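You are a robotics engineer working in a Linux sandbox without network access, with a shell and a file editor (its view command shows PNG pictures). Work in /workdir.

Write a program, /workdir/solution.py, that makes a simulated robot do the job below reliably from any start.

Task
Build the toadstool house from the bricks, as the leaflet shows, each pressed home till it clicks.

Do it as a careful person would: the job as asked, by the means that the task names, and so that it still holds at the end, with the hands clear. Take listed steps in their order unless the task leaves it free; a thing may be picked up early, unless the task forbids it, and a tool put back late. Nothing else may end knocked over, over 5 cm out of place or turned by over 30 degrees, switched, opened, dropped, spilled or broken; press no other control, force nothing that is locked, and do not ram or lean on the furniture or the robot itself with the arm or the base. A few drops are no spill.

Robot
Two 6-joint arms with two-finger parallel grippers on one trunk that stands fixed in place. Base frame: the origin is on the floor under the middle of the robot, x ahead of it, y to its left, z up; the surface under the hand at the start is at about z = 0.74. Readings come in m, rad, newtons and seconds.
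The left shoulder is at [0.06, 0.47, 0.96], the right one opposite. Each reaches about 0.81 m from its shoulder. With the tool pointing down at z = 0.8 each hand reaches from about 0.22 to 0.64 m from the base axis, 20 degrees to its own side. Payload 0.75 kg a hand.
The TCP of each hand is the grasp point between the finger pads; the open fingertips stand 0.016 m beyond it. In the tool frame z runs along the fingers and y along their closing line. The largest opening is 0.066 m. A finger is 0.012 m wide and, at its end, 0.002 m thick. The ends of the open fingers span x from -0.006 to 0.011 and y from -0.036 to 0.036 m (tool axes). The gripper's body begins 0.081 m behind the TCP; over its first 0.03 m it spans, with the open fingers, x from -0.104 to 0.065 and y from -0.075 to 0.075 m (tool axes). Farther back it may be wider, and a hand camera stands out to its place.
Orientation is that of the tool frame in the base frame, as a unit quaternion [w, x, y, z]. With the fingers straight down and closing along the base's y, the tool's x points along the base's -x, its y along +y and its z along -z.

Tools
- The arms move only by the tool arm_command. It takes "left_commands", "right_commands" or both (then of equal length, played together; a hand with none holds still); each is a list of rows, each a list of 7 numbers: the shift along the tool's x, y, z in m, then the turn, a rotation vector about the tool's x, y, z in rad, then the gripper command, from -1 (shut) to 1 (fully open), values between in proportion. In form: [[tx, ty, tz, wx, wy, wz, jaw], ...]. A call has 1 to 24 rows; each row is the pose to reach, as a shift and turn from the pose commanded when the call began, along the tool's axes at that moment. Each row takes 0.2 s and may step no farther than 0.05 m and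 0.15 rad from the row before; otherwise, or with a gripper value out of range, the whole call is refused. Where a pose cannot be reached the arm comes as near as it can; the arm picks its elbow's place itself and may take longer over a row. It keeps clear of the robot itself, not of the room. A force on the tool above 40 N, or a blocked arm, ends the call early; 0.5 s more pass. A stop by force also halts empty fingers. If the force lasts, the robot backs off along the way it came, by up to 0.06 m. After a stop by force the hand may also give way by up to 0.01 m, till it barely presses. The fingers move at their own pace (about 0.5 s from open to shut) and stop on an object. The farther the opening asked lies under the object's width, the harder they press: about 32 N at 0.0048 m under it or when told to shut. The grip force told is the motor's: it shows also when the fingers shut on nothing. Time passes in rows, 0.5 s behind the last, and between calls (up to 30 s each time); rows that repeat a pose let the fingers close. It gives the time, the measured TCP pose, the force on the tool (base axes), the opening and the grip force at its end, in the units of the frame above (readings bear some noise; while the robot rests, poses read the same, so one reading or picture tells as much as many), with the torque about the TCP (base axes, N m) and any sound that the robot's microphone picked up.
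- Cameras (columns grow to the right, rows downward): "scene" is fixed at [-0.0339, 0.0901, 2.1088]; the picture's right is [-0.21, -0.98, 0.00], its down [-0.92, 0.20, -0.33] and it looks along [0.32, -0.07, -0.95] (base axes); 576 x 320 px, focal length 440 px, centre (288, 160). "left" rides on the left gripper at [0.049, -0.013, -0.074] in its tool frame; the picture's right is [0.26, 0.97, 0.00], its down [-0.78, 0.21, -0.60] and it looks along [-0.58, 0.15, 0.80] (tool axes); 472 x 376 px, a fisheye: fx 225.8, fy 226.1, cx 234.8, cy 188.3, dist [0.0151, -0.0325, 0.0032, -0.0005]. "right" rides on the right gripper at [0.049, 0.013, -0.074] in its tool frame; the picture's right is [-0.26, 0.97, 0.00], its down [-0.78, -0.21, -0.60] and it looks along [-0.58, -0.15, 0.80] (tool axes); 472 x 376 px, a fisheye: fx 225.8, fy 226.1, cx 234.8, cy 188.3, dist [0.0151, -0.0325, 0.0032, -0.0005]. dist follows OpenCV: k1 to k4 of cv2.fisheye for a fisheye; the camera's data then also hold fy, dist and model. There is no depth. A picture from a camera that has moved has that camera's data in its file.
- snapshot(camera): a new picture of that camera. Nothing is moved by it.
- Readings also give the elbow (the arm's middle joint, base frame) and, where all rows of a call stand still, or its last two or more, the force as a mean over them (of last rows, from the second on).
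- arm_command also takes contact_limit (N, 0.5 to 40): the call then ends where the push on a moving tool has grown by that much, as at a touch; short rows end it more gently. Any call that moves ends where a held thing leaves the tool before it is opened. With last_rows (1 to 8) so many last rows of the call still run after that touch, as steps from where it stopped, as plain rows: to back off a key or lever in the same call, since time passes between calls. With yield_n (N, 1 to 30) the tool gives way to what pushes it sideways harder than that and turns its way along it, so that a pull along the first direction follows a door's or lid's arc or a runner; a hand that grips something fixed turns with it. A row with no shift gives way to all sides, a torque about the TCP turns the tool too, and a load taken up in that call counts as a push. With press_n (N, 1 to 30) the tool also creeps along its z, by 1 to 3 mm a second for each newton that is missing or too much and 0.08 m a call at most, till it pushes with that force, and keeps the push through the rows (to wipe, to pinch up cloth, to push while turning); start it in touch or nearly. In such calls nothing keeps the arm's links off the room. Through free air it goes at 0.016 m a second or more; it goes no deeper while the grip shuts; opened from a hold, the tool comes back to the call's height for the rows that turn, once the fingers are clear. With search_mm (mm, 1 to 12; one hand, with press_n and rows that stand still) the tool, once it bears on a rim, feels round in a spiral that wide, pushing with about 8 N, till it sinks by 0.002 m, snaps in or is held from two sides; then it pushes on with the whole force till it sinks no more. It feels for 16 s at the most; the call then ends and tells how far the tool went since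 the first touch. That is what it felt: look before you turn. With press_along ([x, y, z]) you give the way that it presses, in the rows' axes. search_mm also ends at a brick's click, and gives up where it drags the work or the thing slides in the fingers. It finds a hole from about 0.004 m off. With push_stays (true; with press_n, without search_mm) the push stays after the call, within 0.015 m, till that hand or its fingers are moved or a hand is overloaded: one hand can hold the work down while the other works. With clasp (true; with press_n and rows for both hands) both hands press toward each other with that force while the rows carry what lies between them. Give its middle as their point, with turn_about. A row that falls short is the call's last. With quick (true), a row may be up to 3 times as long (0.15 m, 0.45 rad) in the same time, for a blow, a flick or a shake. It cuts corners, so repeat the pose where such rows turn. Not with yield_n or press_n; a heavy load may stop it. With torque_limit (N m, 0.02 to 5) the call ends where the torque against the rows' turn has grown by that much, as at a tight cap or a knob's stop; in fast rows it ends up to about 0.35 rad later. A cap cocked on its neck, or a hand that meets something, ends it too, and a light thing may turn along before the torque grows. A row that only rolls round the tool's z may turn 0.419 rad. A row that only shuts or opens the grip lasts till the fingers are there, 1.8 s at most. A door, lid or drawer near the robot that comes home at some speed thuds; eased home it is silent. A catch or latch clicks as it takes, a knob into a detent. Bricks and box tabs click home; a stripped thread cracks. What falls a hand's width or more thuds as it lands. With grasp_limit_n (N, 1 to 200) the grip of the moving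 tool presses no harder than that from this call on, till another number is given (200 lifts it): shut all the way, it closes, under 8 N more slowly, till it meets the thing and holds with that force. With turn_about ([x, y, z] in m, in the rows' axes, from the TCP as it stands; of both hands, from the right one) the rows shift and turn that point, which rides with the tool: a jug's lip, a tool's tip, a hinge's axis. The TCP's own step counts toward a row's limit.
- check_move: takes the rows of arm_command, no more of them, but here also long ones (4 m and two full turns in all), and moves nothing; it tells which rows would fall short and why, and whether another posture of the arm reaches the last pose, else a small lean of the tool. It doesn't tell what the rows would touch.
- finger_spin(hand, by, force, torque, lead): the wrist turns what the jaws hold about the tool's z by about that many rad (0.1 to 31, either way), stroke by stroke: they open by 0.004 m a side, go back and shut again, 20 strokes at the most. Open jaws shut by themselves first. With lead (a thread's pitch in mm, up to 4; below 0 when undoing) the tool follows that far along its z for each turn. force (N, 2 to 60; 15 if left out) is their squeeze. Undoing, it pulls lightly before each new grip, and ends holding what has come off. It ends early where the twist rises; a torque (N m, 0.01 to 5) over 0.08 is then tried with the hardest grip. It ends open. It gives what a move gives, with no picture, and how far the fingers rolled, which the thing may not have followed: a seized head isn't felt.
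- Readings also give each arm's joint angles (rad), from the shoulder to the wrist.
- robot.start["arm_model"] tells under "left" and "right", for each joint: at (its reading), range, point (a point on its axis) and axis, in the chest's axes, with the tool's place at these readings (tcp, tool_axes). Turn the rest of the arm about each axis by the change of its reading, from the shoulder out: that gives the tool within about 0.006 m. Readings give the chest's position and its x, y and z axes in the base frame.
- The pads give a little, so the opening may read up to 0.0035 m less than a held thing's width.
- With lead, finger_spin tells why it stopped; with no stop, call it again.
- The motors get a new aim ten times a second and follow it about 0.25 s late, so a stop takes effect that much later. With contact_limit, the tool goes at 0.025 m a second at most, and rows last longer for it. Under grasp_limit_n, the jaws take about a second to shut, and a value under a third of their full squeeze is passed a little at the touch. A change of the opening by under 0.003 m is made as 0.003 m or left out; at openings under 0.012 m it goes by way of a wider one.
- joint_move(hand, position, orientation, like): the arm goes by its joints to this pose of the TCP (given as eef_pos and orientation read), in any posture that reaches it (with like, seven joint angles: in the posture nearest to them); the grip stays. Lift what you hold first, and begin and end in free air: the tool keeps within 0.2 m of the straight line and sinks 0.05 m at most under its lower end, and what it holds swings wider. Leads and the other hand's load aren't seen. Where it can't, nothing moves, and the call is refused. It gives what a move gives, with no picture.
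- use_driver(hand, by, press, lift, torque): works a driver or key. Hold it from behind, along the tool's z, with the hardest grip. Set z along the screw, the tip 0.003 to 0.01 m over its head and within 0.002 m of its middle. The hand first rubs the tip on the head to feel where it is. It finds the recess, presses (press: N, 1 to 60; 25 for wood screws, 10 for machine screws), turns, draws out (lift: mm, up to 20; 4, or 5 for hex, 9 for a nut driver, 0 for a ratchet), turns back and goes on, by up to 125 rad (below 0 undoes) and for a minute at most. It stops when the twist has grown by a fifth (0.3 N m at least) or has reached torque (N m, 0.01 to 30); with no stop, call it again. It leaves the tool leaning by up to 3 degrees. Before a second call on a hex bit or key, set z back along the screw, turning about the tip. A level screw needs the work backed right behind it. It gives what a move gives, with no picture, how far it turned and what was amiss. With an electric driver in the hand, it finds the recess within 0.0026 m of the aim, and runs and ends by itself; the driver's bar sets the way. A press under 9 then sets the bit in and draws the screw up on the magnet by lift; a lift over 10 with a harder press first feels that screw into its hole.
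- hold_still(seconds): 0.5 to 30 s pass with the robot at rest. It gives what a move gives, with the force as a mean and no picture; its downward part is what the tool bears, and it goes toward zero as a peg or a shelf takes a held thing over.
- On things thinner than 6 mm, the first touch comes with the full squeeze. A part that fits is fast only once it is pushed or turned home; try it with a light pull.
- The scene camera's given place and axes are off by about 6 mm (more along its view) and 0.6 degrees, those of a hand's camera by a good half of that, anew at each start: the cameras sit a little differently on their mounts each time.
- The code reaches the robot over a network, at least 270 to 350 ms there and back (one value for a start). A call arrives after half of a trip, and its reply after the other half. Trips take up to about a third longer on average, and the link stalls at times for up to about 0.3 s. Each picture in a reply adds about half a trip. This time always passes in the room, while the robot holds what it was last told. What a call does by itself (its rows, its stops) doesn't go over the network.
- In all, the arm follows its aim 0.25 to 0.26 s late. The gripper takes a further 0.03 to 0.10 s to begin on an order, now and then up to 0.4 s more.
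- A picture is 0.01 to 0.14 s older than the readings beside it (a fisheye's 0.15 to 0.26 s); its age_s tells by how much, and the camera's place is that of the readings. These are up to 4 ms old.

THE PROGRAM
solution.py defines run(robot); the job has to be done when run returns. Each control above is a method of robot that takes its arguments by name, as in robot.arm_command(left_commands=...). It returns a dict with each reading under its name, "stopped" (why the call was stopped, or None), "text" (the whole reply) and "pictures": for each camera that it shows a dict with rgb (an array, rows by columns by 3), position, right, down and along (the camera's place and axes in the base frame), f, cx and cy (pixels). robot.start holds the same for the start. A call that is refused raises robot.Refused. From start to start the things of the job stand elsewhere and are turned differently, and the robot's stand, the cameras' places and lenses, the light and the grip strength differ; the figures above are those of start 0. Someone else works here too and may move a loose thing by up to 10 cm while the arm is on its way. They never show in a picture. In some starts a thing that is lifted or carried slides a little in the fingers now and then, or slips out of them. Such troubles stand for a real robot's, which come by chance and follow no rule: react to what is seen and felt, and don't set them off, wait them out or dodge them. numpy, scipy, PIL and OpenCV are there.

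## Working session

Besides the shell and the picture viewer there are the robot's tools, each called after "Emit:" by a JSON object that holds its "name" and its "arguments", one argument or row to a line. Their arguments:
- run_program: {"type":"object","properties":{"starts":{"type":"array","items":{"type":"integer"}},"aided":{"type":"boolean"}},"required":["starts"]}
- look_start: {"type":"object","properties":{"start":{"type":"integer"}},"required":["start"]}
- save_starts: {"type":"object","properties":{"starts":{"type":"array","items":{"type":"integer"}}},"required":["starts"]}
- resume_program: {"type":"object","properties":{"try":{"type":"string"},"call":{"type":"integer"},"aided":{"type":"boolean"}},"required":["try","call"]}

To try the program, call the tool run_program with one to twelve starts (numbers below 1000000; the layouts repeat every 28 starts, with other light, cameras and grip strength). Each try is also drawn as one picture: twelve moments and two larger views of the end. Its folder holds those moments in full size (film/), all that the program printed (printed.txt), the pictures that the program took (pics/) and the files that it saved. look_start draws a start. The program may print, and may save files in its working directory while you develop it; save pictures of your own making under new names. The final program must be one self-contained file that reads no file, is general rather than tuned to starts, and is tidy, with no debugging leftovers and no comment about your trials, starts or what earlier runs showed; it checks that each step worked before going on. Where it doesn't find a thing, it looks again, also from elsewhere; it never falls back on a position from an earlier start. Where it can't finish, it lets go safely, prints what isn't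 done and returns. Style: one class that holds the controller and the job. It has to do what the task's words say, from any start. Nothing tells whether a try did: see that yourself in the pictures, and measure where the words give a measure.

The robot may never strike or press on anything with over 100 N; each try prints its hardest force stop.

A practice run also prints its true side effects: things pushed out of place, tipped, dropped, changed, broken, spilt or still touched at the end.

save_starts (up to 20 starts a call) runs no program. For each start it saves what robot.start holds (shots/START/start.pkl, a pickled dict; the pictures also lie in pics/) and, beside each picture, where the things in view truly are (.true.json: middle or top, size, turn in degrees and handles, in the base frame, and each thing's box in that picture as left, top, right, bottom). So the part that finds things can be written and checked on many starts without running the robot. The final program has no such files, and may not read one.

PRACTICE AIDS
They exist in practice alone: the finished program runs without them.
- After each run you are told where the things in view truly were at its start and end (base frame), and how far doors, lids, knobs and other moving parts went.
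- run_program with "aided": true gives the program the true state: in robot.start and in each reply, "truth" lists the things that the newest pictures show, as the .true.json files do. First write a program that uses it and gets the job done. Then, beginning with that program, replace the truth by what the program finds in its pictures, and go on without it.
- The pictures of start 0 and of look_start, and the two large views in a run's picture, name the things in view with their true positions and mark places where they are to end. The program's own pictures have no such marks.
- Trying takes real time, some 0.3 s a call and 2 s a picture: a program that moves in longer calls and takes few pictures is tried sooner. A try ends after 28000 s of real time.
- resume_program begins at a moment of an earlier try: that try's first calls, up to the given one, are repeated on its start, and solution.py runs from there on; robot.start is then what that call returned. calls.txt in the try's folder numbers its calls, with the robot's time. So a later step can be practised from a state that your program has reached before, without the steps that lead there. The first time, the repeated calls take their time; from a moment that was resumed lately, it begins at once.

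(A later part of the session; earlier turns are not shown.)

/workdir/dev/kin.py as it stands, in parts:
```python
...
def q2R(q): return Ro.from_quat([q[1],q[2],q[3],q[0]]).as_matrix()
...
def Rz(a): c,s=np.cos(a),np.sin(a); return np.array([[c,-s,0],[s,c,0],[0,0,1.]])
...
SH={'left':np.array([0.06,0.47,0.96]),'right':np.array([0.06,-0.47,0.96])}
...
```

View /tmp/a.png

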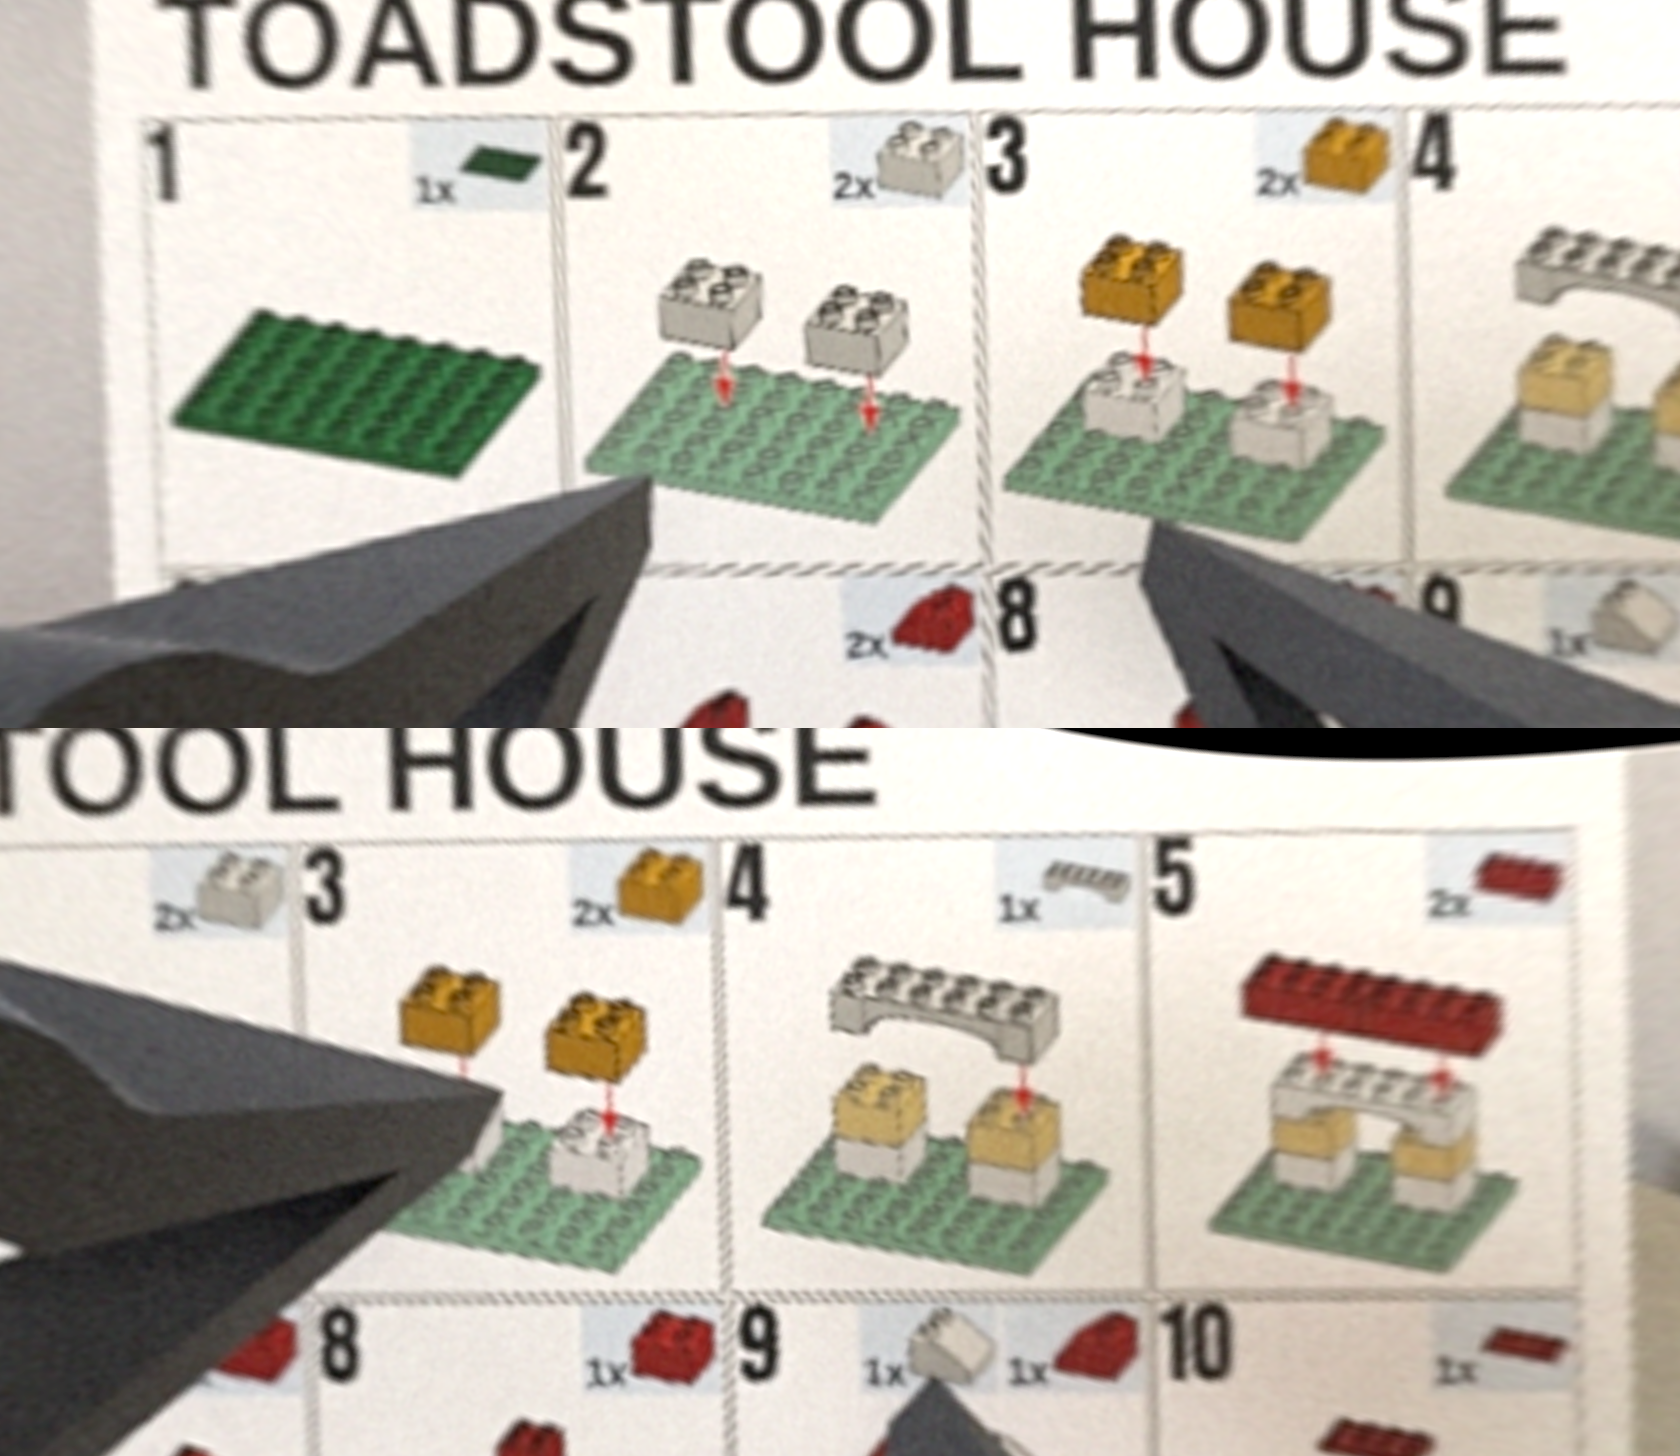

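View /tmp/c.png

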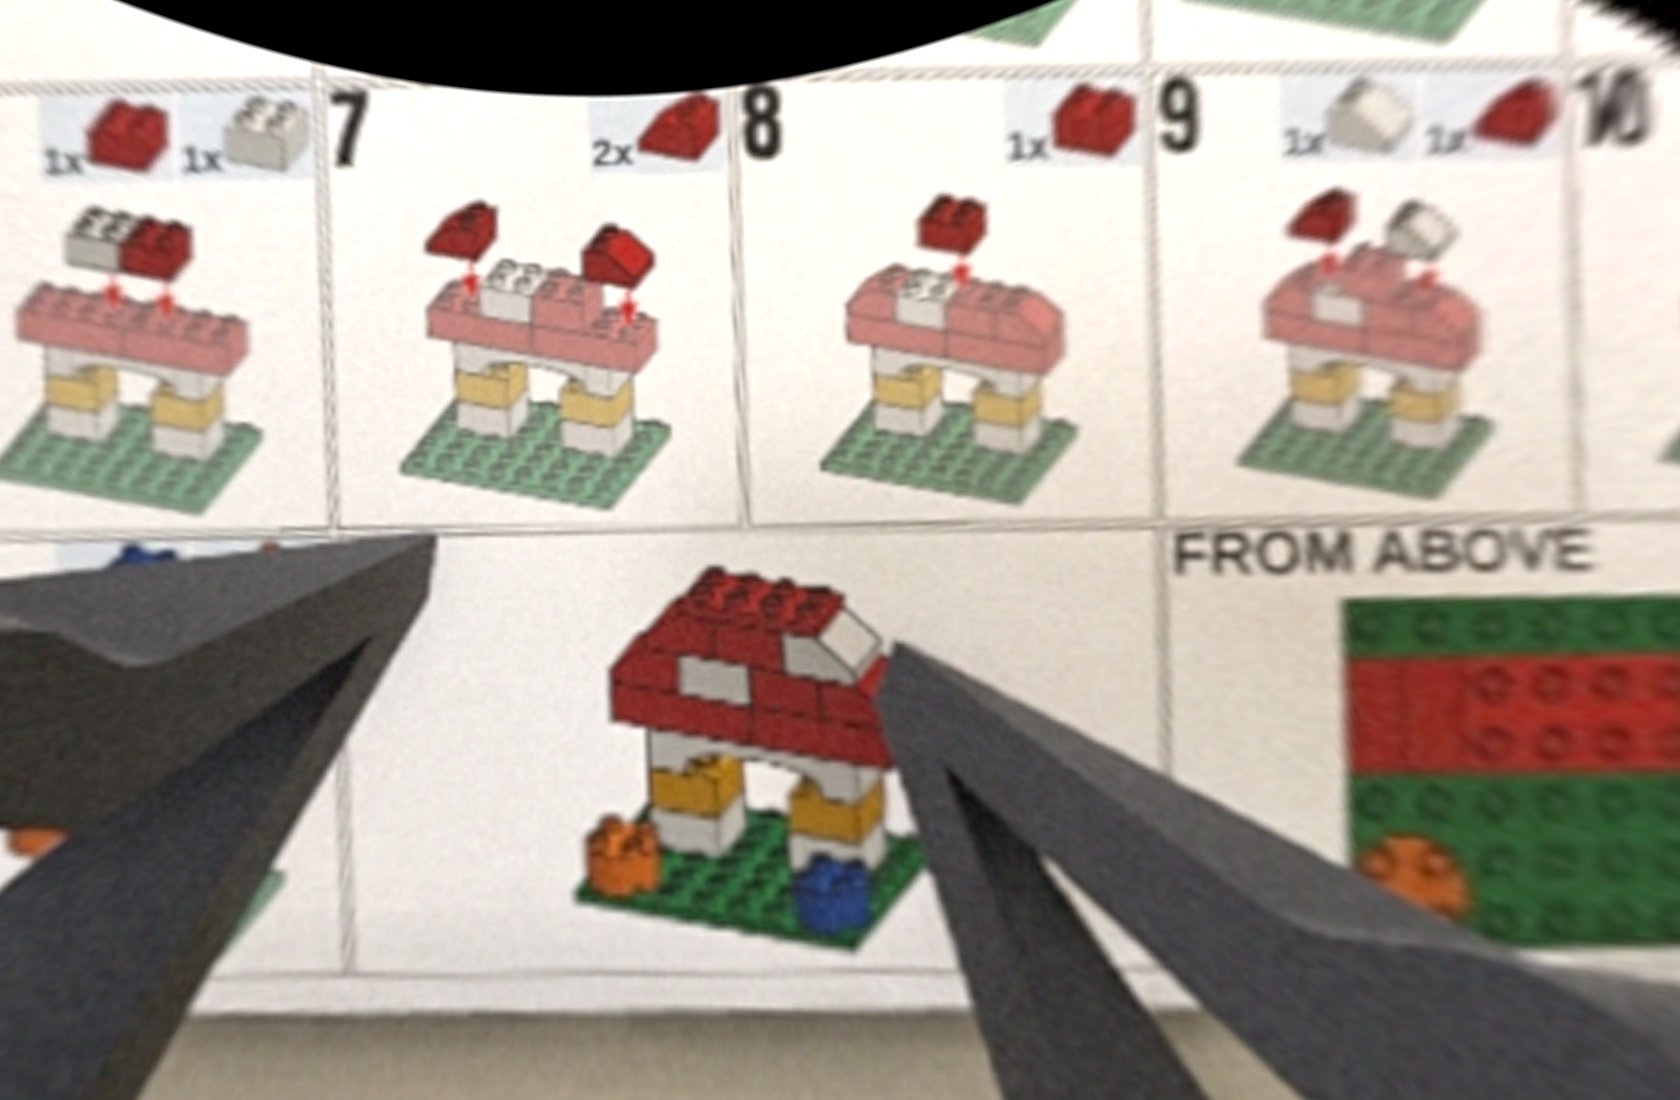

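View /tmp/d.png

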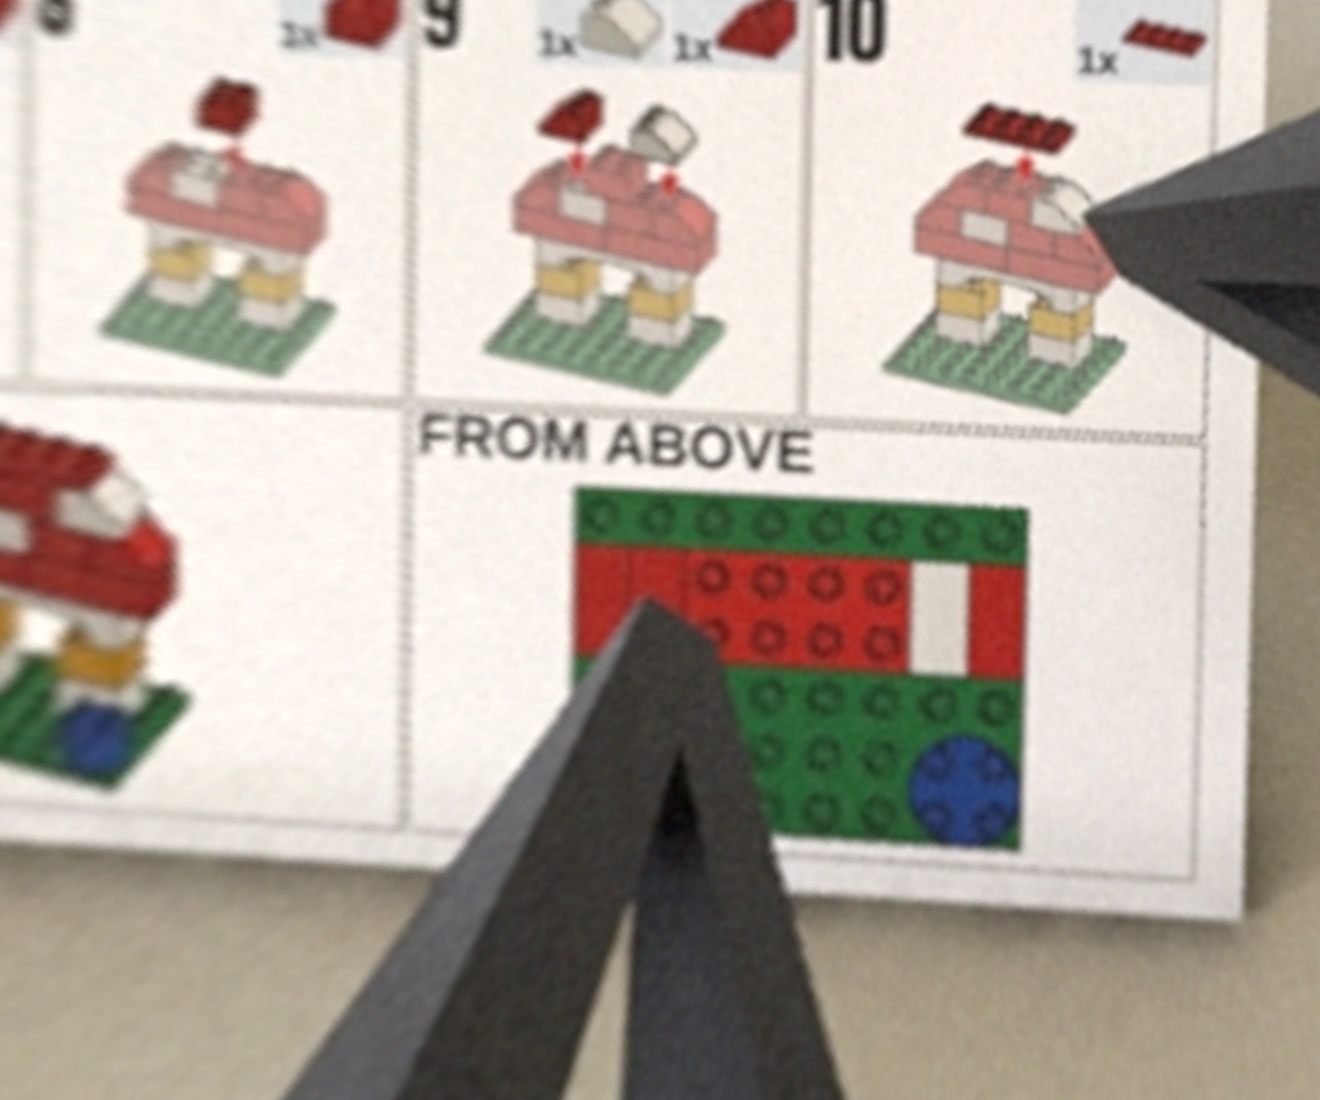

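View /tmp/b.png

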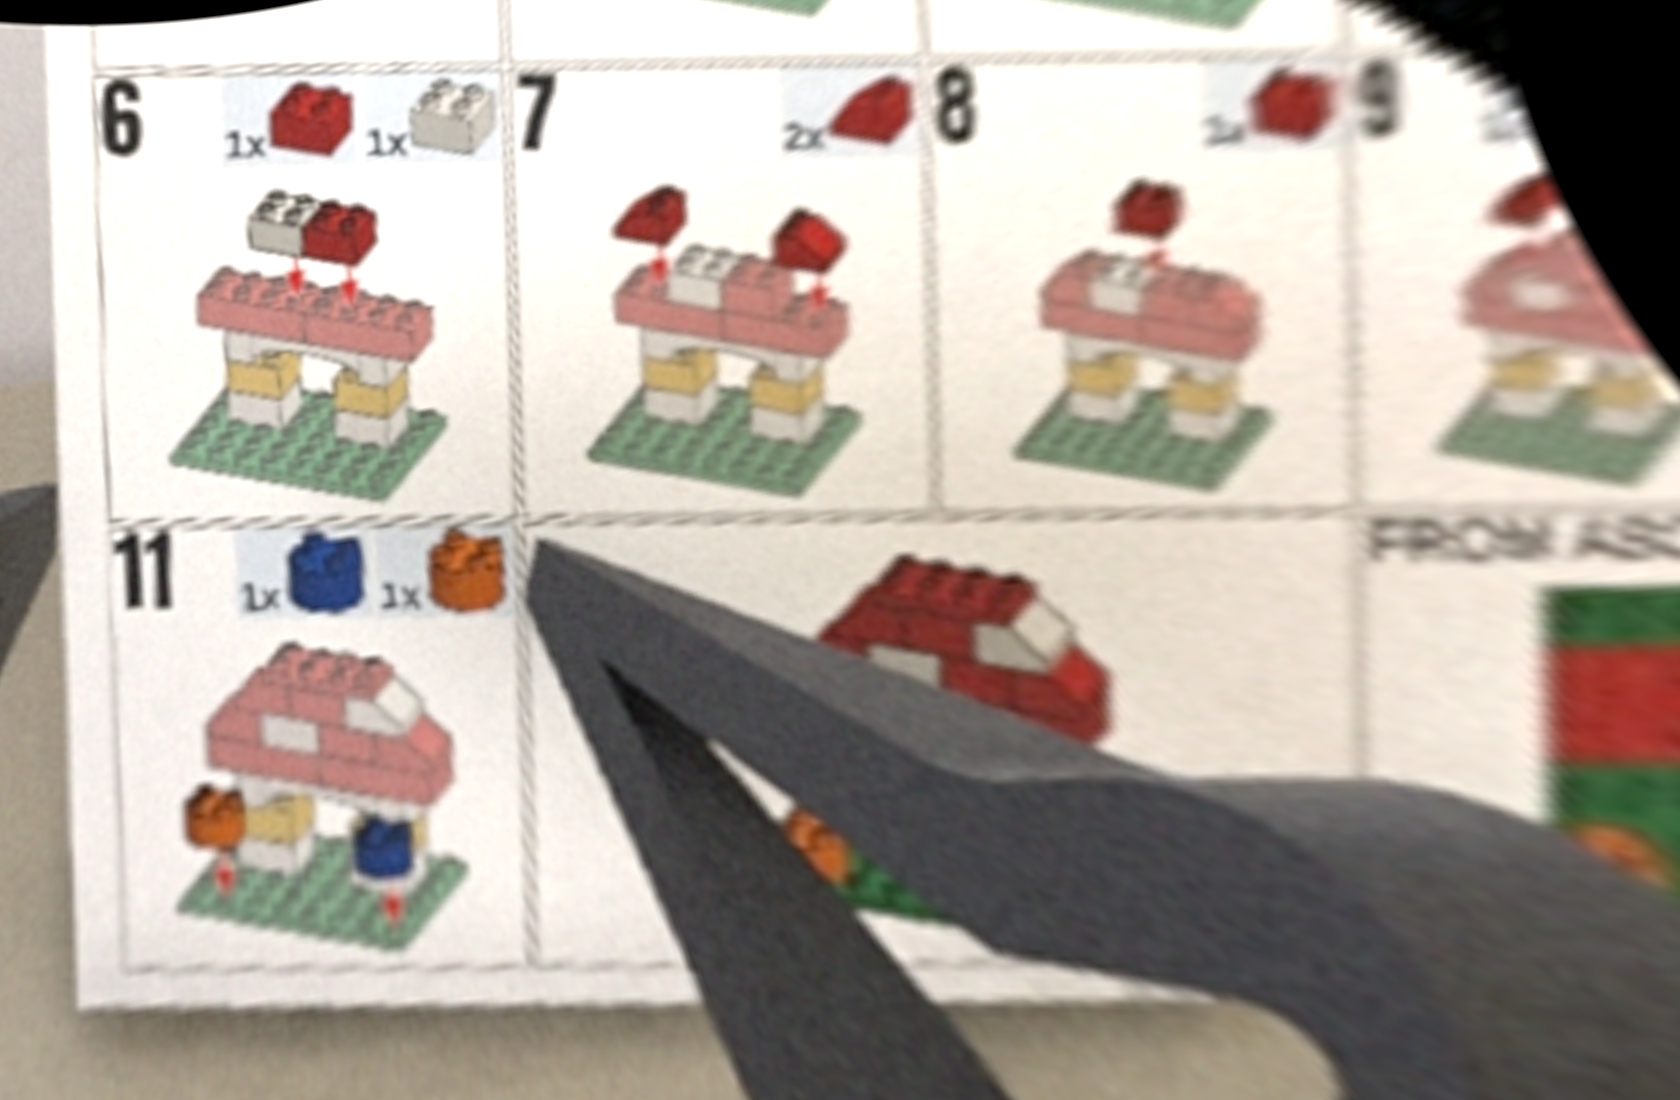

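```bash
cd /workdir; cat > dev/base.py <<'E'
import pickle, time
class Dev:
    def __init__(s,robot):
        s.r=robot; s.st=robot.start; s.log=[]; s.jaw={'left':1.,'right':1.}; s.t0=time.time()
    def pose(s,h): return np.array(s.st[h+'_eef_pos']),q2R(s.st[h+'_orientation'])
    def call(s,name,**k):
        t=time.time(); r=getattr(s.r,name)(**k)
        if 'time_s' in r: s.st=r
        s.log.append((name,k,{a:b for a,b in r.items() if a!='pictures'},list(r.get('pictures',{})),time.time()-t))
        return r
    def step(s,h,dp,dR=np.eye(3),jaw=None,v=0.03,w=0.12,hold=0,**k):
        p,R=s.pose(h)
        if jaw is not None: s.jaw[h]=jaw
        t=R.T@dp; rv=R.T@Ro.from_matrix(dR).as_rotvec()
        n=int(max(1,np.ceil(np.linalg.norm(t)/v),np.ceil(np.linalg.norm(rv)/w)))
        m=int(np.ceil(n/(24-hold)))
        if m>1:
            for i in range(m): r=s.step(h,np.asarray(dp)/m,Ro.from_rotvec(R@rv/m).as_matrix(),None,v,w,hold,**k)
            return r
        rows=[list(map(float,np.r_[t*(i+1)/n,rv*(i+1)/n,s.jaw[h]])) for i in range(n)]
        rows+= [rows[-1]]*hold
        return s.call('arm_command',**{h+'_commands':rows},**k)
    def goto(s,h,P,Rt,it=1,**k):
        for i in range(it):
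            p,R=s.pose(h); r=s.step(h,np.asarray(P)-p,Rt@R.T,**k)
            p,R=s.pose(h)
            print('  goto',h,np.round((p-P)*1000,1),np.round(np.degrees(Ro.from_matrix(R@Rt.T).as_rotvec()),2),s.st[h+'_wrist_force'],r['stopped'])
        return r
    def snap(s,h,tag=''):
        r=s.call('snapshot',camera=h); p=r['pictures'][h]
        s.log.append(('pic',tag,h,p,{a:b for a,b in s.st.items() if a!='pictures'},r.get('truth')))
        return p
    def save(s): pickle.dump(s.log,open('log.pkl','wb'))
DOWN=np.diag([-1.,1,-1])
E
cat dev/kin.py dev/base.py > solution.py; cat >> solution.py <<'E'
def run(robot):
    d=Dev(robot)
    th=robot.start['truth']; print(th if not isinstance(th,list) else len(th))
    T=th['things'] if isinstance(th,dict) else th
    pl=[t for t in T if 'base' in t['name']][0]; c=np.array(pl['centre'])
    try:
      for h,sg in (('right',-1),('left',1)):
        o='left' if h=='right' else 'right'
        d.goto(o,[0.3,-sg*0.45,1.0],DOWN)
        u=c[:2]-SH[h][:2]; az=np.arctan2(u[1],u[0]); u/=np.linalg.norm(u)
        for z,back,yaw,it in [(0.95,0.04,0,2),(0.87,0.03,0,3),(0.80,0.02,0,3),(0.80,0.02,0.8,2),(0.80,0.02,1.57,2),(0.82,0.0,2.7,2),(0.8,0.02,-0.8,2),(0.80,0.02,-1.57,2),(0.80,0.02,0,2)]:
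            r=d.goto(h,np.r_[c[:2]-u*back,z],Rz(az+yaw)@DOWN,it=it)
            d.snap(h,'plate')
        print(r['text'],r.keys(),list(r['pictures']))
        d.goto(h,np.r_[c[:2]-u*0.04,0.9],Rz(az)@DOWN)
    finally:
        d.save(); print([(l[0],round(l[4],1)) for l in d.log if l[0]!='pic'], time.time()-d.t0)
E
```

```text
(no output)
```

Emit:
{"name": "run_program", "arguments": {
  "starts": [14],
  "aided": true
}}

```text
start 14: the program ran to its end; ended at 79 s after 63 calls; force stops 0; side effects: none; picture: runs/006_start14/film.png
truly, at the start (base frame, m): green base plate middle [0.446, 0.036, 0.745], turned -90.0 degrees; white two-by-two brick middle [0.549, -0.184, 0.752], turned -143.0 degrees; white two-by-two brick middle [0.564, 0.062, 0.752], turned 107.0 degrees; yellow two-by-two brick middle [0.327, -0.361, 0.752], turned -76.0 degrees; yellow two-by-two brick middle [0.541, 0.227, 0.752], turned -78.0 degrees; white two-by-six arch brick middle [0.58, -0.274, 0.752], turned 139.0 degrees; red two-by-four brick middle [0.295, 0.345, 0.752], turned -74.0 degrees; red two-by-four brick middle [0.462, -0.335, 0.752], turned 49.0 degrees; white two-by-two brick middle [0.398, -0.087, 0.752], turned 174.0 degrees; red two-by-two brick middle [0.561, 0.001, 0.752], turned 35.0 degrees; red two-by-two sloped brick middle [0.399, 0.17, 0.752], turned 9.0 degrees; red two-by-two sloped brick middle [0.353, 0.046, 0.752], turned 107.0 degrees; red two-by-two brick middle [0.471, 0.393, 0.752], turned -130.0 degrees; red two-by-two sloped brick middle [0.327, 0.12, 0.752], turned 60.0 degrees; white two-by-two sloped brick middle [0.362, 0.311, 0.752], turned 101.0 degrees; red two-by-four building plate middle [0.439, 0.245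, 0.745], turned 87.0 degrees
truly, at the end (base frame, m): green base plate middle [0.446, 0.036, 0.745], turned -90.0 degrees; white two-by-two brick middle [0.549, -0.184, 0.752], turned -143.0 degrees; white two-by-two brick middle [0.564, 0.062, 0.752], turned 107.0 degrees; yellow two-by-two brick middle [0.327, -0.361, 0.752], turned -76.0 degrees; yellow two-by-two brick middle [0.541, 0.227, 0.752], turned -78.0 degrees; white two-by-six arch brick middle [0.58, -0.274, 0.752], turned 139.0 degrees; red two-by-four brick middle [0.295, 0.345, 0.752], turned -74.0 degrees; red two-by-four brick middle [0.462, -0.335, 0.752], turned 49.0 degrees; white two-by-two brick middle [0.398, -0.087, 0.752], turned 174.0 degrees; red two-by-two brick middle [0.561, 0.001, 0.752], turned 35.0 degrees; red two-by-two sloped brick middle [0.399, 0.17, 0.752], turned 9.0 degrees; red two-by-two sloped brick middle [0.353, 0.046, 0.752], turned 107.0 degrees; red two-by-two brick middle [0.471, 0.393, 0.752], turned -130.0 degrees; red two-by-two sloped brick middle [0.327, 0.12, 0.752], turned 60.0 degrees; red two-by-four building plate middle [0.439, 0.245, 0.745], turned 87.0 degrees; orange round brick middle [0.571, 0.297, 0.752], turned 144.0 degrees
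width: 0.0659
left_finger_force: 0.0
left_joint angles: [0.848, 0.923, 0.0, 0.981, 0.002, 1.244, -0.009]
left_elbow: [0.2419, 0.2641, 1.0939]
right_eef_pos: [0.3002, -0.4536, 1.0039]
right_orientation: [0.01, 0.0, 1.0, 0.023]
right_wrist_force: [2.1, 0.2, -0.2]
right_moment: [0.01, -0.04, -0.01]
right_gripper_width: 0.0659
right_finger_force: 0.1
right_joint angles: [0.031, -0.387, 0.0, 2.149, 0.045, 1.358, 0.021]
right_elbow: [0.0021, -0.4721, 1.2598]
left joints allow a turn about the tool's z of: [2.967, -2.967]
chest position: [-0.0001, -0.0001, 0.9601]
chest axes: [[1.0, 0.0, 0.0], [0.0, 1.0, 0.0], [0.0, 0.0, 1.0]] dict_keys(['stopped', 'text', 'time_s', 'left_eef_pos', 'left_orientation', 'left_wrist_force', 'left_moment', 'left_gripper_width', 'left_finger_force', 'left_joint angles', 'left_elbow', 'right_eef_pos', 'right_orientation', 'right_wrist_force', 'right_moment', 'right_gripper_width', 'right_finger_force', 'right_joint angles', 'right_elbow', "left joints allow a turn about the tool's z of", 'chest position', 'chest axes', 'truth', 'pictures']) []
  goto left [0.5 0.1 0.6] [-0.16  0.2  -0.32] [0.3, 0.1, -5.4] None
[('arm_command', 1.2), ('arm_command', 1.4), ('arm_command', 0.6), ('snapshot', 1.1), ('arm_command', 0.9), ('arm_command', 0.7), ('arm_command', 0.8), ('snapshot', 0.8), ('arm_command', 0.9), ('arm_command', 0.9), ('arm_command', 0.6), ('snapshot', 0.8), ('arm_command', 0.8), ('arm_command', 0.7), ('snapshot', 1.1), ('arm_command', 1.1), ('arm_command', 0.9), ('snapshot', 0.8), ('arm_command', 0.9), ('arm_command', 1.0), ('snapshot', 0.8), ('arm_command', 1.3), ('arm_command', 1.2), ('snapshot', 1.0), ('arm_command', 1.3), ('arm_command', 1.0), ('snapshot', 0.7), ('arm_command', 0.9), ('arm_command', 1.0), ('snapshot', 0.8), ('arm_command', 0.9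), ('arm_command', 2.8), ('arm_command', 2.5), ('arm_command', 0.6), ('snapshot', 0.8), ('arm_command', 1.1), ('arm_command', 1.0), ('arm_command', 0.6), ('snapshot', 0.8), ('arm_command', 1.0), ('arm_command', 0.7), ('arm_command', 0.6), ('snapshot', 1.0), ('arm_command', 1.5), ('arm_command', 0.7), ('snapshot', 0.8), ('arm_command', 1.5), ('arm_command', 0.9), ('snapshot', 0.8), ('arm_command', 1.9), ('arm_command', 0.7), ('snapshot', 1.1), ('arm_command', 1.2), ('arm_command', 0.7), ('snapshot', 0.9), ('arm_command', 0.8), ('arm_command', 0.7), ('snapshot', 1.1), ('arm_command', 2.2), ('arm_command', 2.1), ('arm_command', 0.9), ('snapshot', 0.8), ('arm_command', 1.1)] 64.91262626647949
```

```bash
cd /workdir; cat runs/*start14/printed.txt | cut -c1-1500; ls runs/006*
```

```text
16
  goto left [ 1.1 -1.8 -0.7] [-0.11  0.46  0.11] [5.8, -1.7, 1.9] None
  goto right [-20.3 -14.5   9.9] [  0.15  -0.05 -12.93] [-3.5, -4.3, -0.6] None
  goto right [-20.1 -14.6   9.5] [  0.15  -0.05 -12.53] [0.2, 0.4, 1.6] None
  goto right [-18.2 -14.6  58.7] [ 0.56 -0.36 -7.74] [-1.3, -0.3, 2.5] None
  goto right [-16.7 -13.3  44.6] [ 0.2  -0.15 -6.25] [-2.2, -2.0, 0.4] None
  goto right [-13.2 -12.4  31.2] [ 0.1   0.05 -4.86] [1.2, 2.0, 0.3] None
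  goto right [-14.7 -16.7  78.5] [ 0.1   0.05 -3.89] [-3.1, -3.4, 1.6] None
  goto right [-12.2 -13.4  51.3] [ 0.    0.26 -2.25] [-3.3, -2.6, 1.9] None
  goto right [ -9.7 -11.1  47.5] [ 0.46 -0.41 -1.84] [-0.6, 0.4, 3.7] None
  goto right [ -9.8 -11.6  34.7] [  0.     0.   -39.68] [-2.9, -3.2, 1.7] None
  goto right [ -9.2 -10.7  28.5] [  0.09  -0.08 -32.9 ] [-2.3, -2.0, 1.6] None
  goto right [ -8.7 -10.1  14.3] [ 1.100e-01 -4.000e-02 -5.472e+01] [-3.1, -4.0, 0.7] None
  goto right [-10.1 -11.8  -3.8] [ -0.67   0.23 -40.85] [6.4, 9.7, -2.4] None
  goto right [-22.  -27.7 -23.5] [-7.800e-01 -6.000e-02 -9.601e+01] [0.2, -0.3, -2.8] None
  goto right [-20.5 -26.5 -20.7] [-1.200e-01 -3.000e-02 -8.911e+01] [7.4, 10.1, -2.8] None
  goto right [-5.4 -6.7 15. ] [ 0.33 -1.37 85.76] [0.5, 0.8, 0.5] None
  goto right [-6.9 -9.8 -1.9] [-0.1  -0.37 62.56] [5.3, 7.5, -1.9] None
  goto right [-6.1 -8.9  1.3] [-0.12 -0.74 76.81] [-1.9, -2.5, -2.1] None
  goto right [-4.1 -6.2 11.8] [ 0.45 -1.67 57.46] [-4.0, -6.1, 0.8] None
  goto right [-6.7 -8.2 -3. ] [  0.67  -0.31 -23.23] [5.5, 8.7, -2.0] None
  goto right [-4.7 -5.5 11. ] [  1.59  -0.88 -17.39] [-4.0, -6.0, 0.2] None
time_s: 32.8
left_eef_pos: [0.2995, 0.4495, 0.999]
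left_orientation: [-0.002, -0.003, 1.0, -0.001]
left_wrist_force: [2.6, -1.1, -0.3]
left_moment: [0.03, 0.01, 0.05]
left_gripper_width: 0.0659
left_finger_force: 0.1
left_joint angles: [0.084, -0.368, 0.0, 2.149, 0.003, 1.365, 0.087]
left_elbow: [0.0082, 0.4741, 1.261]
right_eef_pos: [0.4292, 0.0146, 0.811]
right_orientation: [0.013, -0.303, 0.953, 0.009]
right_wrist_force: [-4.0, -6.0, 0.2]
right_moment: [0.18, -0.13, -0.05]
right_gripper_width: 0.0659
right_finger_force: 0.0
right_joint angles: [0.92, 1.25, 0.0, 0.279, 0.0, 1.583, 0.302]
right_elbow: [0.244, -0.2289, 0.9981]
right hand out of reach, approached as far as the arm can: row 2 (row 2: joint 2 at its end (1 is at the shoulder); short by 0.005 m and 0.105 rad)
right joints allow a turn about the tool's z of: [2.618, -3.316]
chest position: [-0.0001, -0.0001, 0.9601]
chest axes: [[1.0, 0.0, 0.0], [0.0, 1.0, 0.0], [0.0, 0.0, 1.0]] dict_keys(['stopped', 'text', 'time_s', 'left_eef_pos', 'left_orientation', 'left_wrist_force', 'left_moment', 'left_gripper_width', 'left_finger_force', 'left_joint angles', 'left_elbow', 'right_eef_pos', 'right_orientation', 'right_wrist_force', 'right_moment', 'right_gripper_width', 'right_finger_force', 'right_joint angles', 'right_elbow', 'right hand out of reach, approached as far as the arm can', "right joints allow a turn about the tool's z of", 'chest position', 'chest axes', 'truth', 'pictures']) []
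  goto right [  0.1  -0.2 -63.4] [-1.02  0.77 -7.85] [-0.1, -0.5, -3.1] None
  goto right [ 3.6 -1.7  3.5] [ 2.41 -1.37  0.34] [7.0, 0.7, 1.8] None
  goto left [-0.5  3.3  2.1] [ 0.53 -0.49  0.09] [-8.2, 9.9, -3.4] None
  goto left [ 0.6 -0.2 -0.6] [ 0.37 -0.29 -0.17] [-10.0, 10.8, -3.5] None
  goto left [ 0.2 -3.6  4.3] [-0.3  -0.12 -0.17] [1.0, -1.9, 2.4] None
  goto left [-0.6 -0.9 -4. ] [-0.1   0.05 -0.22] [2.3, -3.2, 2.3] None
  goto left [-1.6  1.2 -4.9] [ 0.34  0.48 -0.06] [-3.8, 4.8, -1.2] None
  goto left [-1.8  1.3  5.3] [0.05 0.1  0.09] [-9.0, 8.5, 2.1] None
  goto left [ 0.2 -0.7 -0.1] [0.05 0.1  0.09] [-9.6, 9.8, 1.2] None
  goto left [ 0.5 -0.9 -0.1] [-0.1   0.05 -0.06] [-7.4, 7.5, 1.8] None
  goto left [ 3.  -1.3 -1.4] [-0.35 -0.45 -0.47] [0.0, -0.8, 1.1] None
  goto left [-1.1  2.8 -6.9] [0.58 0.33 0.45] [-0.2, -1.1, -0.9] None
  goto left [-1.   1.6 -3.4] [ 0.41  0.52 -0.28] [-5.4, 6.4, -0.8] None
  goto left [-0.2  0.6 -3.1] [0.24 0.34 0.34] [5.4, -5.5, -2.1] None
  goto left [ 2.2 -1.4 13.9] [-1.08 -1.06 -0.25] [-10.8, 12.1, -0.3] None
  goto left [ 0.7 -0.5  3. ] [-0.18 -0.44  0.32] [-8.3, 10.5, 0.7] None
  goto left [ 11.3 -12.8  11. ] [  -0.19    0.64 -139.04] [4.0, -3.8, 0.4] None
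  goto left [ 10.9 -11.8   8.2] [  -0.5     0.75 -138.68] [7.9, -8.4, -0.4] None
  goto left [ 11.8 -10.8   8.1] [ -0.32   0.84 -94.41] [5.7, -7.4, -0.6] None
  goto left [ 12.6 -10.    8. ] [ -0.61   0.87 -94.16] [5.6, -6.1, -0.6] None
  goto left [ -0.4   3.9 -11.7] [ 1.63 -0.86  0.96] [10.8, -11.4, -3.3] None
  goto left [-4.   0.6 -4. ] [ 0.14  0.31 -0.68] [1.2, -2.3, -4.9] None
time_s: 76.7
left_eef_pos: [0.4287, 0.0515, 0.796]
left_orientation: [-0.003, 0.415, 0.91, 0.0]
left_wrist_force: [1.2, -2.3, -4.9]
left_moment: [-0.03, -0.07, 0.01]
left_gripper_width: 0.0659
left_finger_force: 0.0
left_joint angles: [0.848, 0.923, 0.0, 0.981, 0.002, 1.244, -0.009]
left_elbow: [0.2419, 0.2641, 1.0939]
right_eef_pos: [0.3002, -0.4536, 1.0039]
right_orientation: [0.01, 0.0, 1.0, 0.023]
right_wrist_force: [2.1, 0.2, -0.2]
right_moment: [0.01, -0.04, -0.01]
right_gripper_width: 0.0659
right_finger_force: 0.1
right_joint angles: [0.031, -0.387, 0.0, 2.149, 0.045, 1.358, 0.021]
right_elbow: [0.0021, -0.4721, 1.2598]
left joints allow a turn about the tool's z of: [2.967, -2.967]
chest position: [-0.0001, -0.0001, 0.9601]
chest axes: [[1.0, 0.0, 0.0], [0.0, 1.0, 0.0], [0.0, 0.0, 1.0]] dict_keys(['stopped', 'text', 'time_s', 'left_eef_pos', 'left_orientation', 'left_wrist_force', 'left_moment', 'left_gripper_width', 'left_finger_force', 'left_joint angles', 'left_elbow', 'right_eef_pos', 'right_orientation', 'right_wrist_force', 'right_moment', 'right_gripper_width', 'right_finger_force', 'right_joint angles', 'right_elbow', "left joints allow a turn about the tool's z of", 'chest position', 'chest axes', 'truth', 'pictures']) []
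  goto left [0.5 0.1 0.6] [-0.16  0.2  -0.32] [0.3, 0.1, -5.4] None
[('arm_command', 1.2), ('arm_command', 1.4), ('arm_command', 0.6), ('snapshot', 1.1), ('arm_command', 0.9), ('arm_command', 0.7), ('arm_command', 0.8), ('snapshot', 0.8), ('arm_command', 0.9), ('arm_command', 0.9), ('arm_command', 0.6), ('snapshot', 0.8), ('arm_command', 0.8), ('arm_command', 0.7), ('snapshot', 1.1), ('arm_command', 1.1), ('arm_command', 0.9), ('snapshot', 0.8), ('arm_command', 0.9), ('arm_command', 1.0), ('snapshot', 0.8), ('arm_command', 1.3), ('arm_command', 1.2), ('snapshot', 1.0), ('arm_command', 1.3), ('arm_command', 1.0), ('snapshot', 0.7), ('arm_command', 0.9), ('arm_command', 1.0), ('snapshot', 0.8), ('arm_command', 0.9), ('arm_command', 2.8), ('arm_command', 2.5), ('arm_command', 0.6), ('snapshot', 0.8), ('arm_command', 1.1), ('arm_command', 1.0), ('arm_command', 0.6), ('snapshot', 0.8), ('arm_command', 1.0), ('arm_command', 0.7), ('arm_command', 0.6), ('snapshot', 1.0), ('arm_command', 1.5), ('arm_command', 0.7), ('snapshot', 0.8), ('arm_command', 1.5), ('arm_command', 0.9), ('snapshot', 0.8), ('arm_command', 1.9), ('arm_command', 0.7), ('snapshot', 1.1), ('arm_command', 1.2), ('arm_command', 0.7), ('snapshot', 0.9), ('arm_command', 0.8), ('arm_command', 0.7), ('snapshot', 1.1), ('arm_command', 2.2), ('arm_command', 2.1), ('arm_command', 0.9), ('snapshot', 0.8), ('arm_command', 1.1)] 64.91262626647949
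calls.txt
film
film.png
log.pkl
pics
printed.txt
solution.py
```

```bash
cd /workdir; cat > dev/mont.py <<'E'
import sys,glob
from PIL import Image, ImageDraw
out=sys.argv[1]; cols=int(sys.argv[2]); sc=float(sys.argv[3]); fs=sys.argv[4:]
ims=[Image.open(f).convert('RGB') for f in fs]
w,h=int(ims[0].size[0]*sc),int(ims[0].size[1]*sc)
W=Image.new('RGB',(w*cols,h*((len(fs)+cols-1)//cols)))
for i,(f,im) in enumerate(zip(fs,ims)):
    im=im.resize((w,h),Image.LANCZOS); ImageDraw.Draw(im).text((2,2),f.split('/')[-1][:-4],fill=(255,255,0))
    W.paste(im,((i%cols)*w,(i//cols)*h))
W.save(out)
E
python3 dev/mont.py /tmp/a.png 4 1 $(ls runs/006_start14/pics/*.png | grep -v 000_ | tail -12)
```

```text
(no output)
```

View /tmp/a.png

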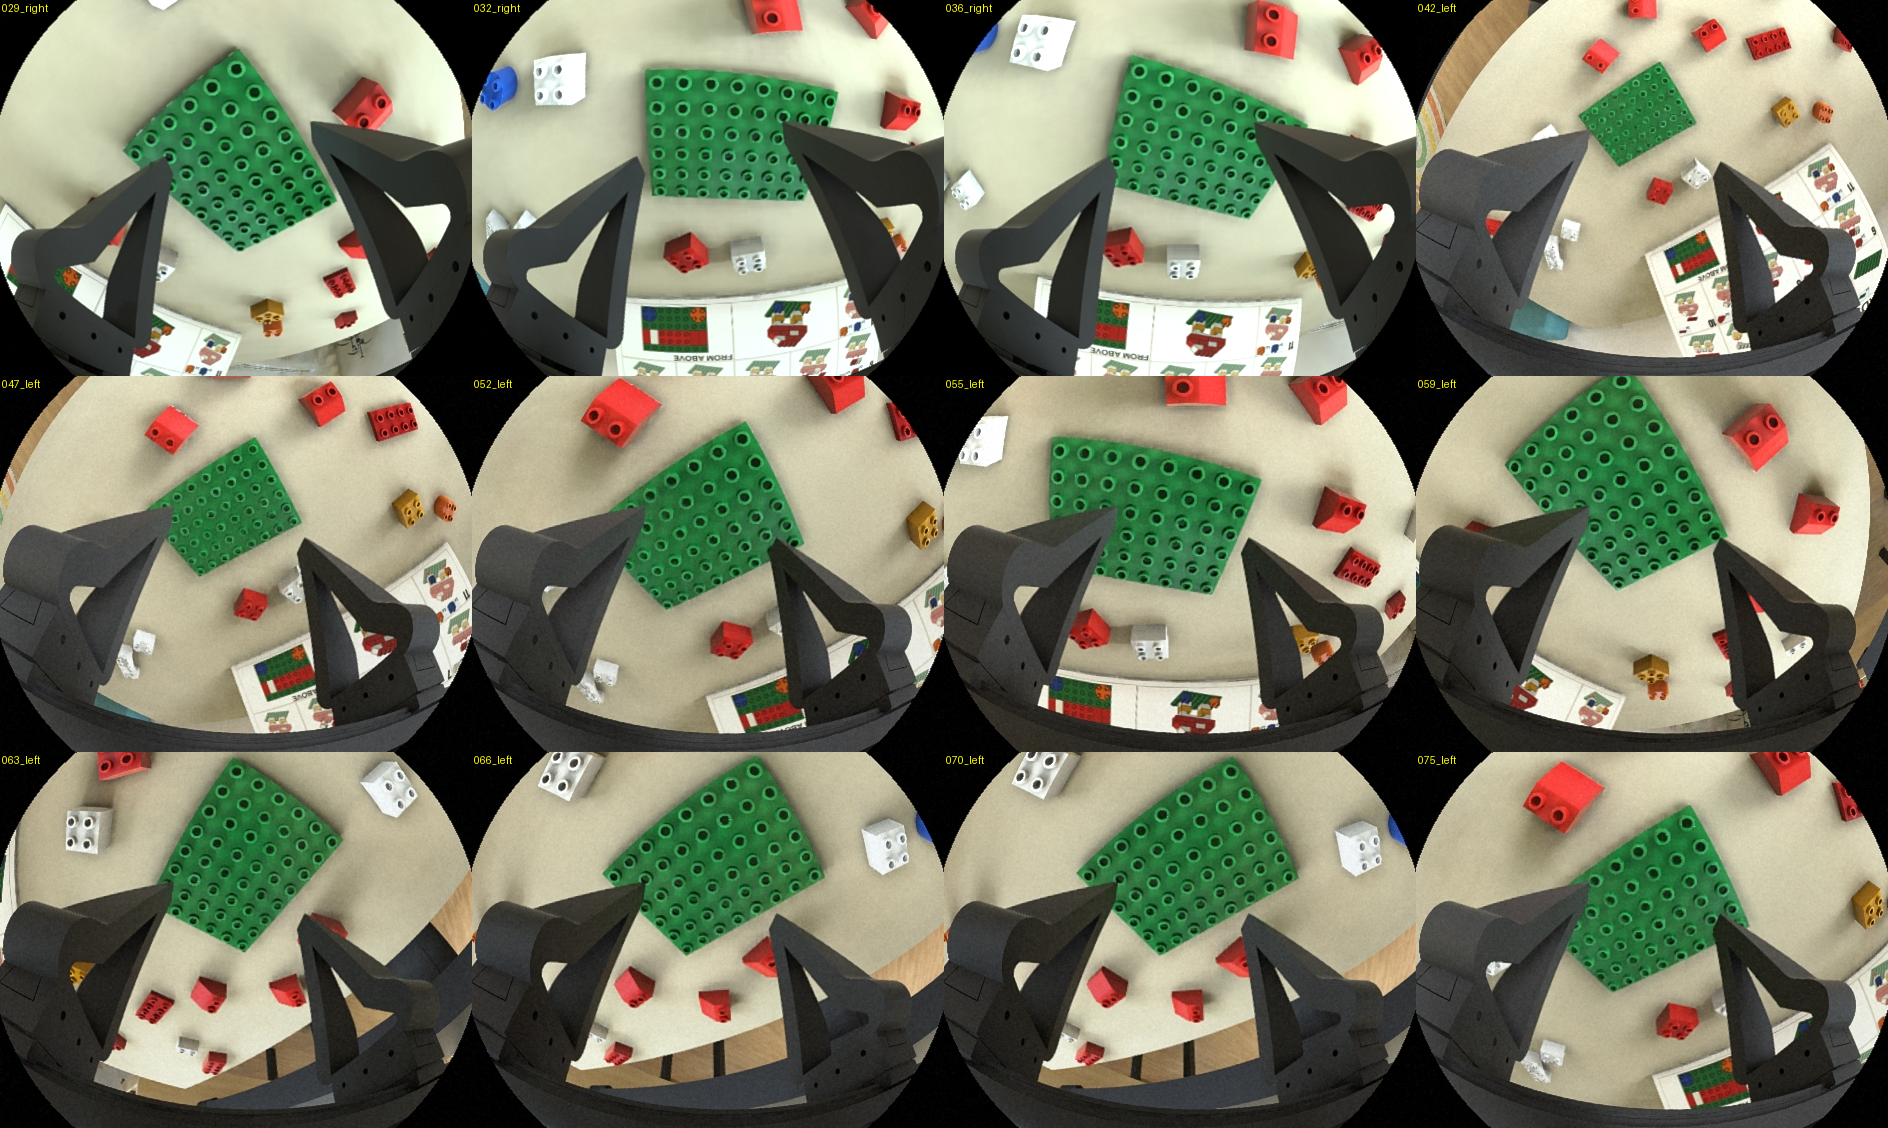

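```bash
cd /workdir; python3 dev/mont.py /tmp/a.png 2 2 runs/006_start14/pics/032_right.png runs/006_start14/pics/052_left.png runs/006_start14/pics/063_left.png runs/006_start14/pics/059_left.png
```

```text
(no output)
```

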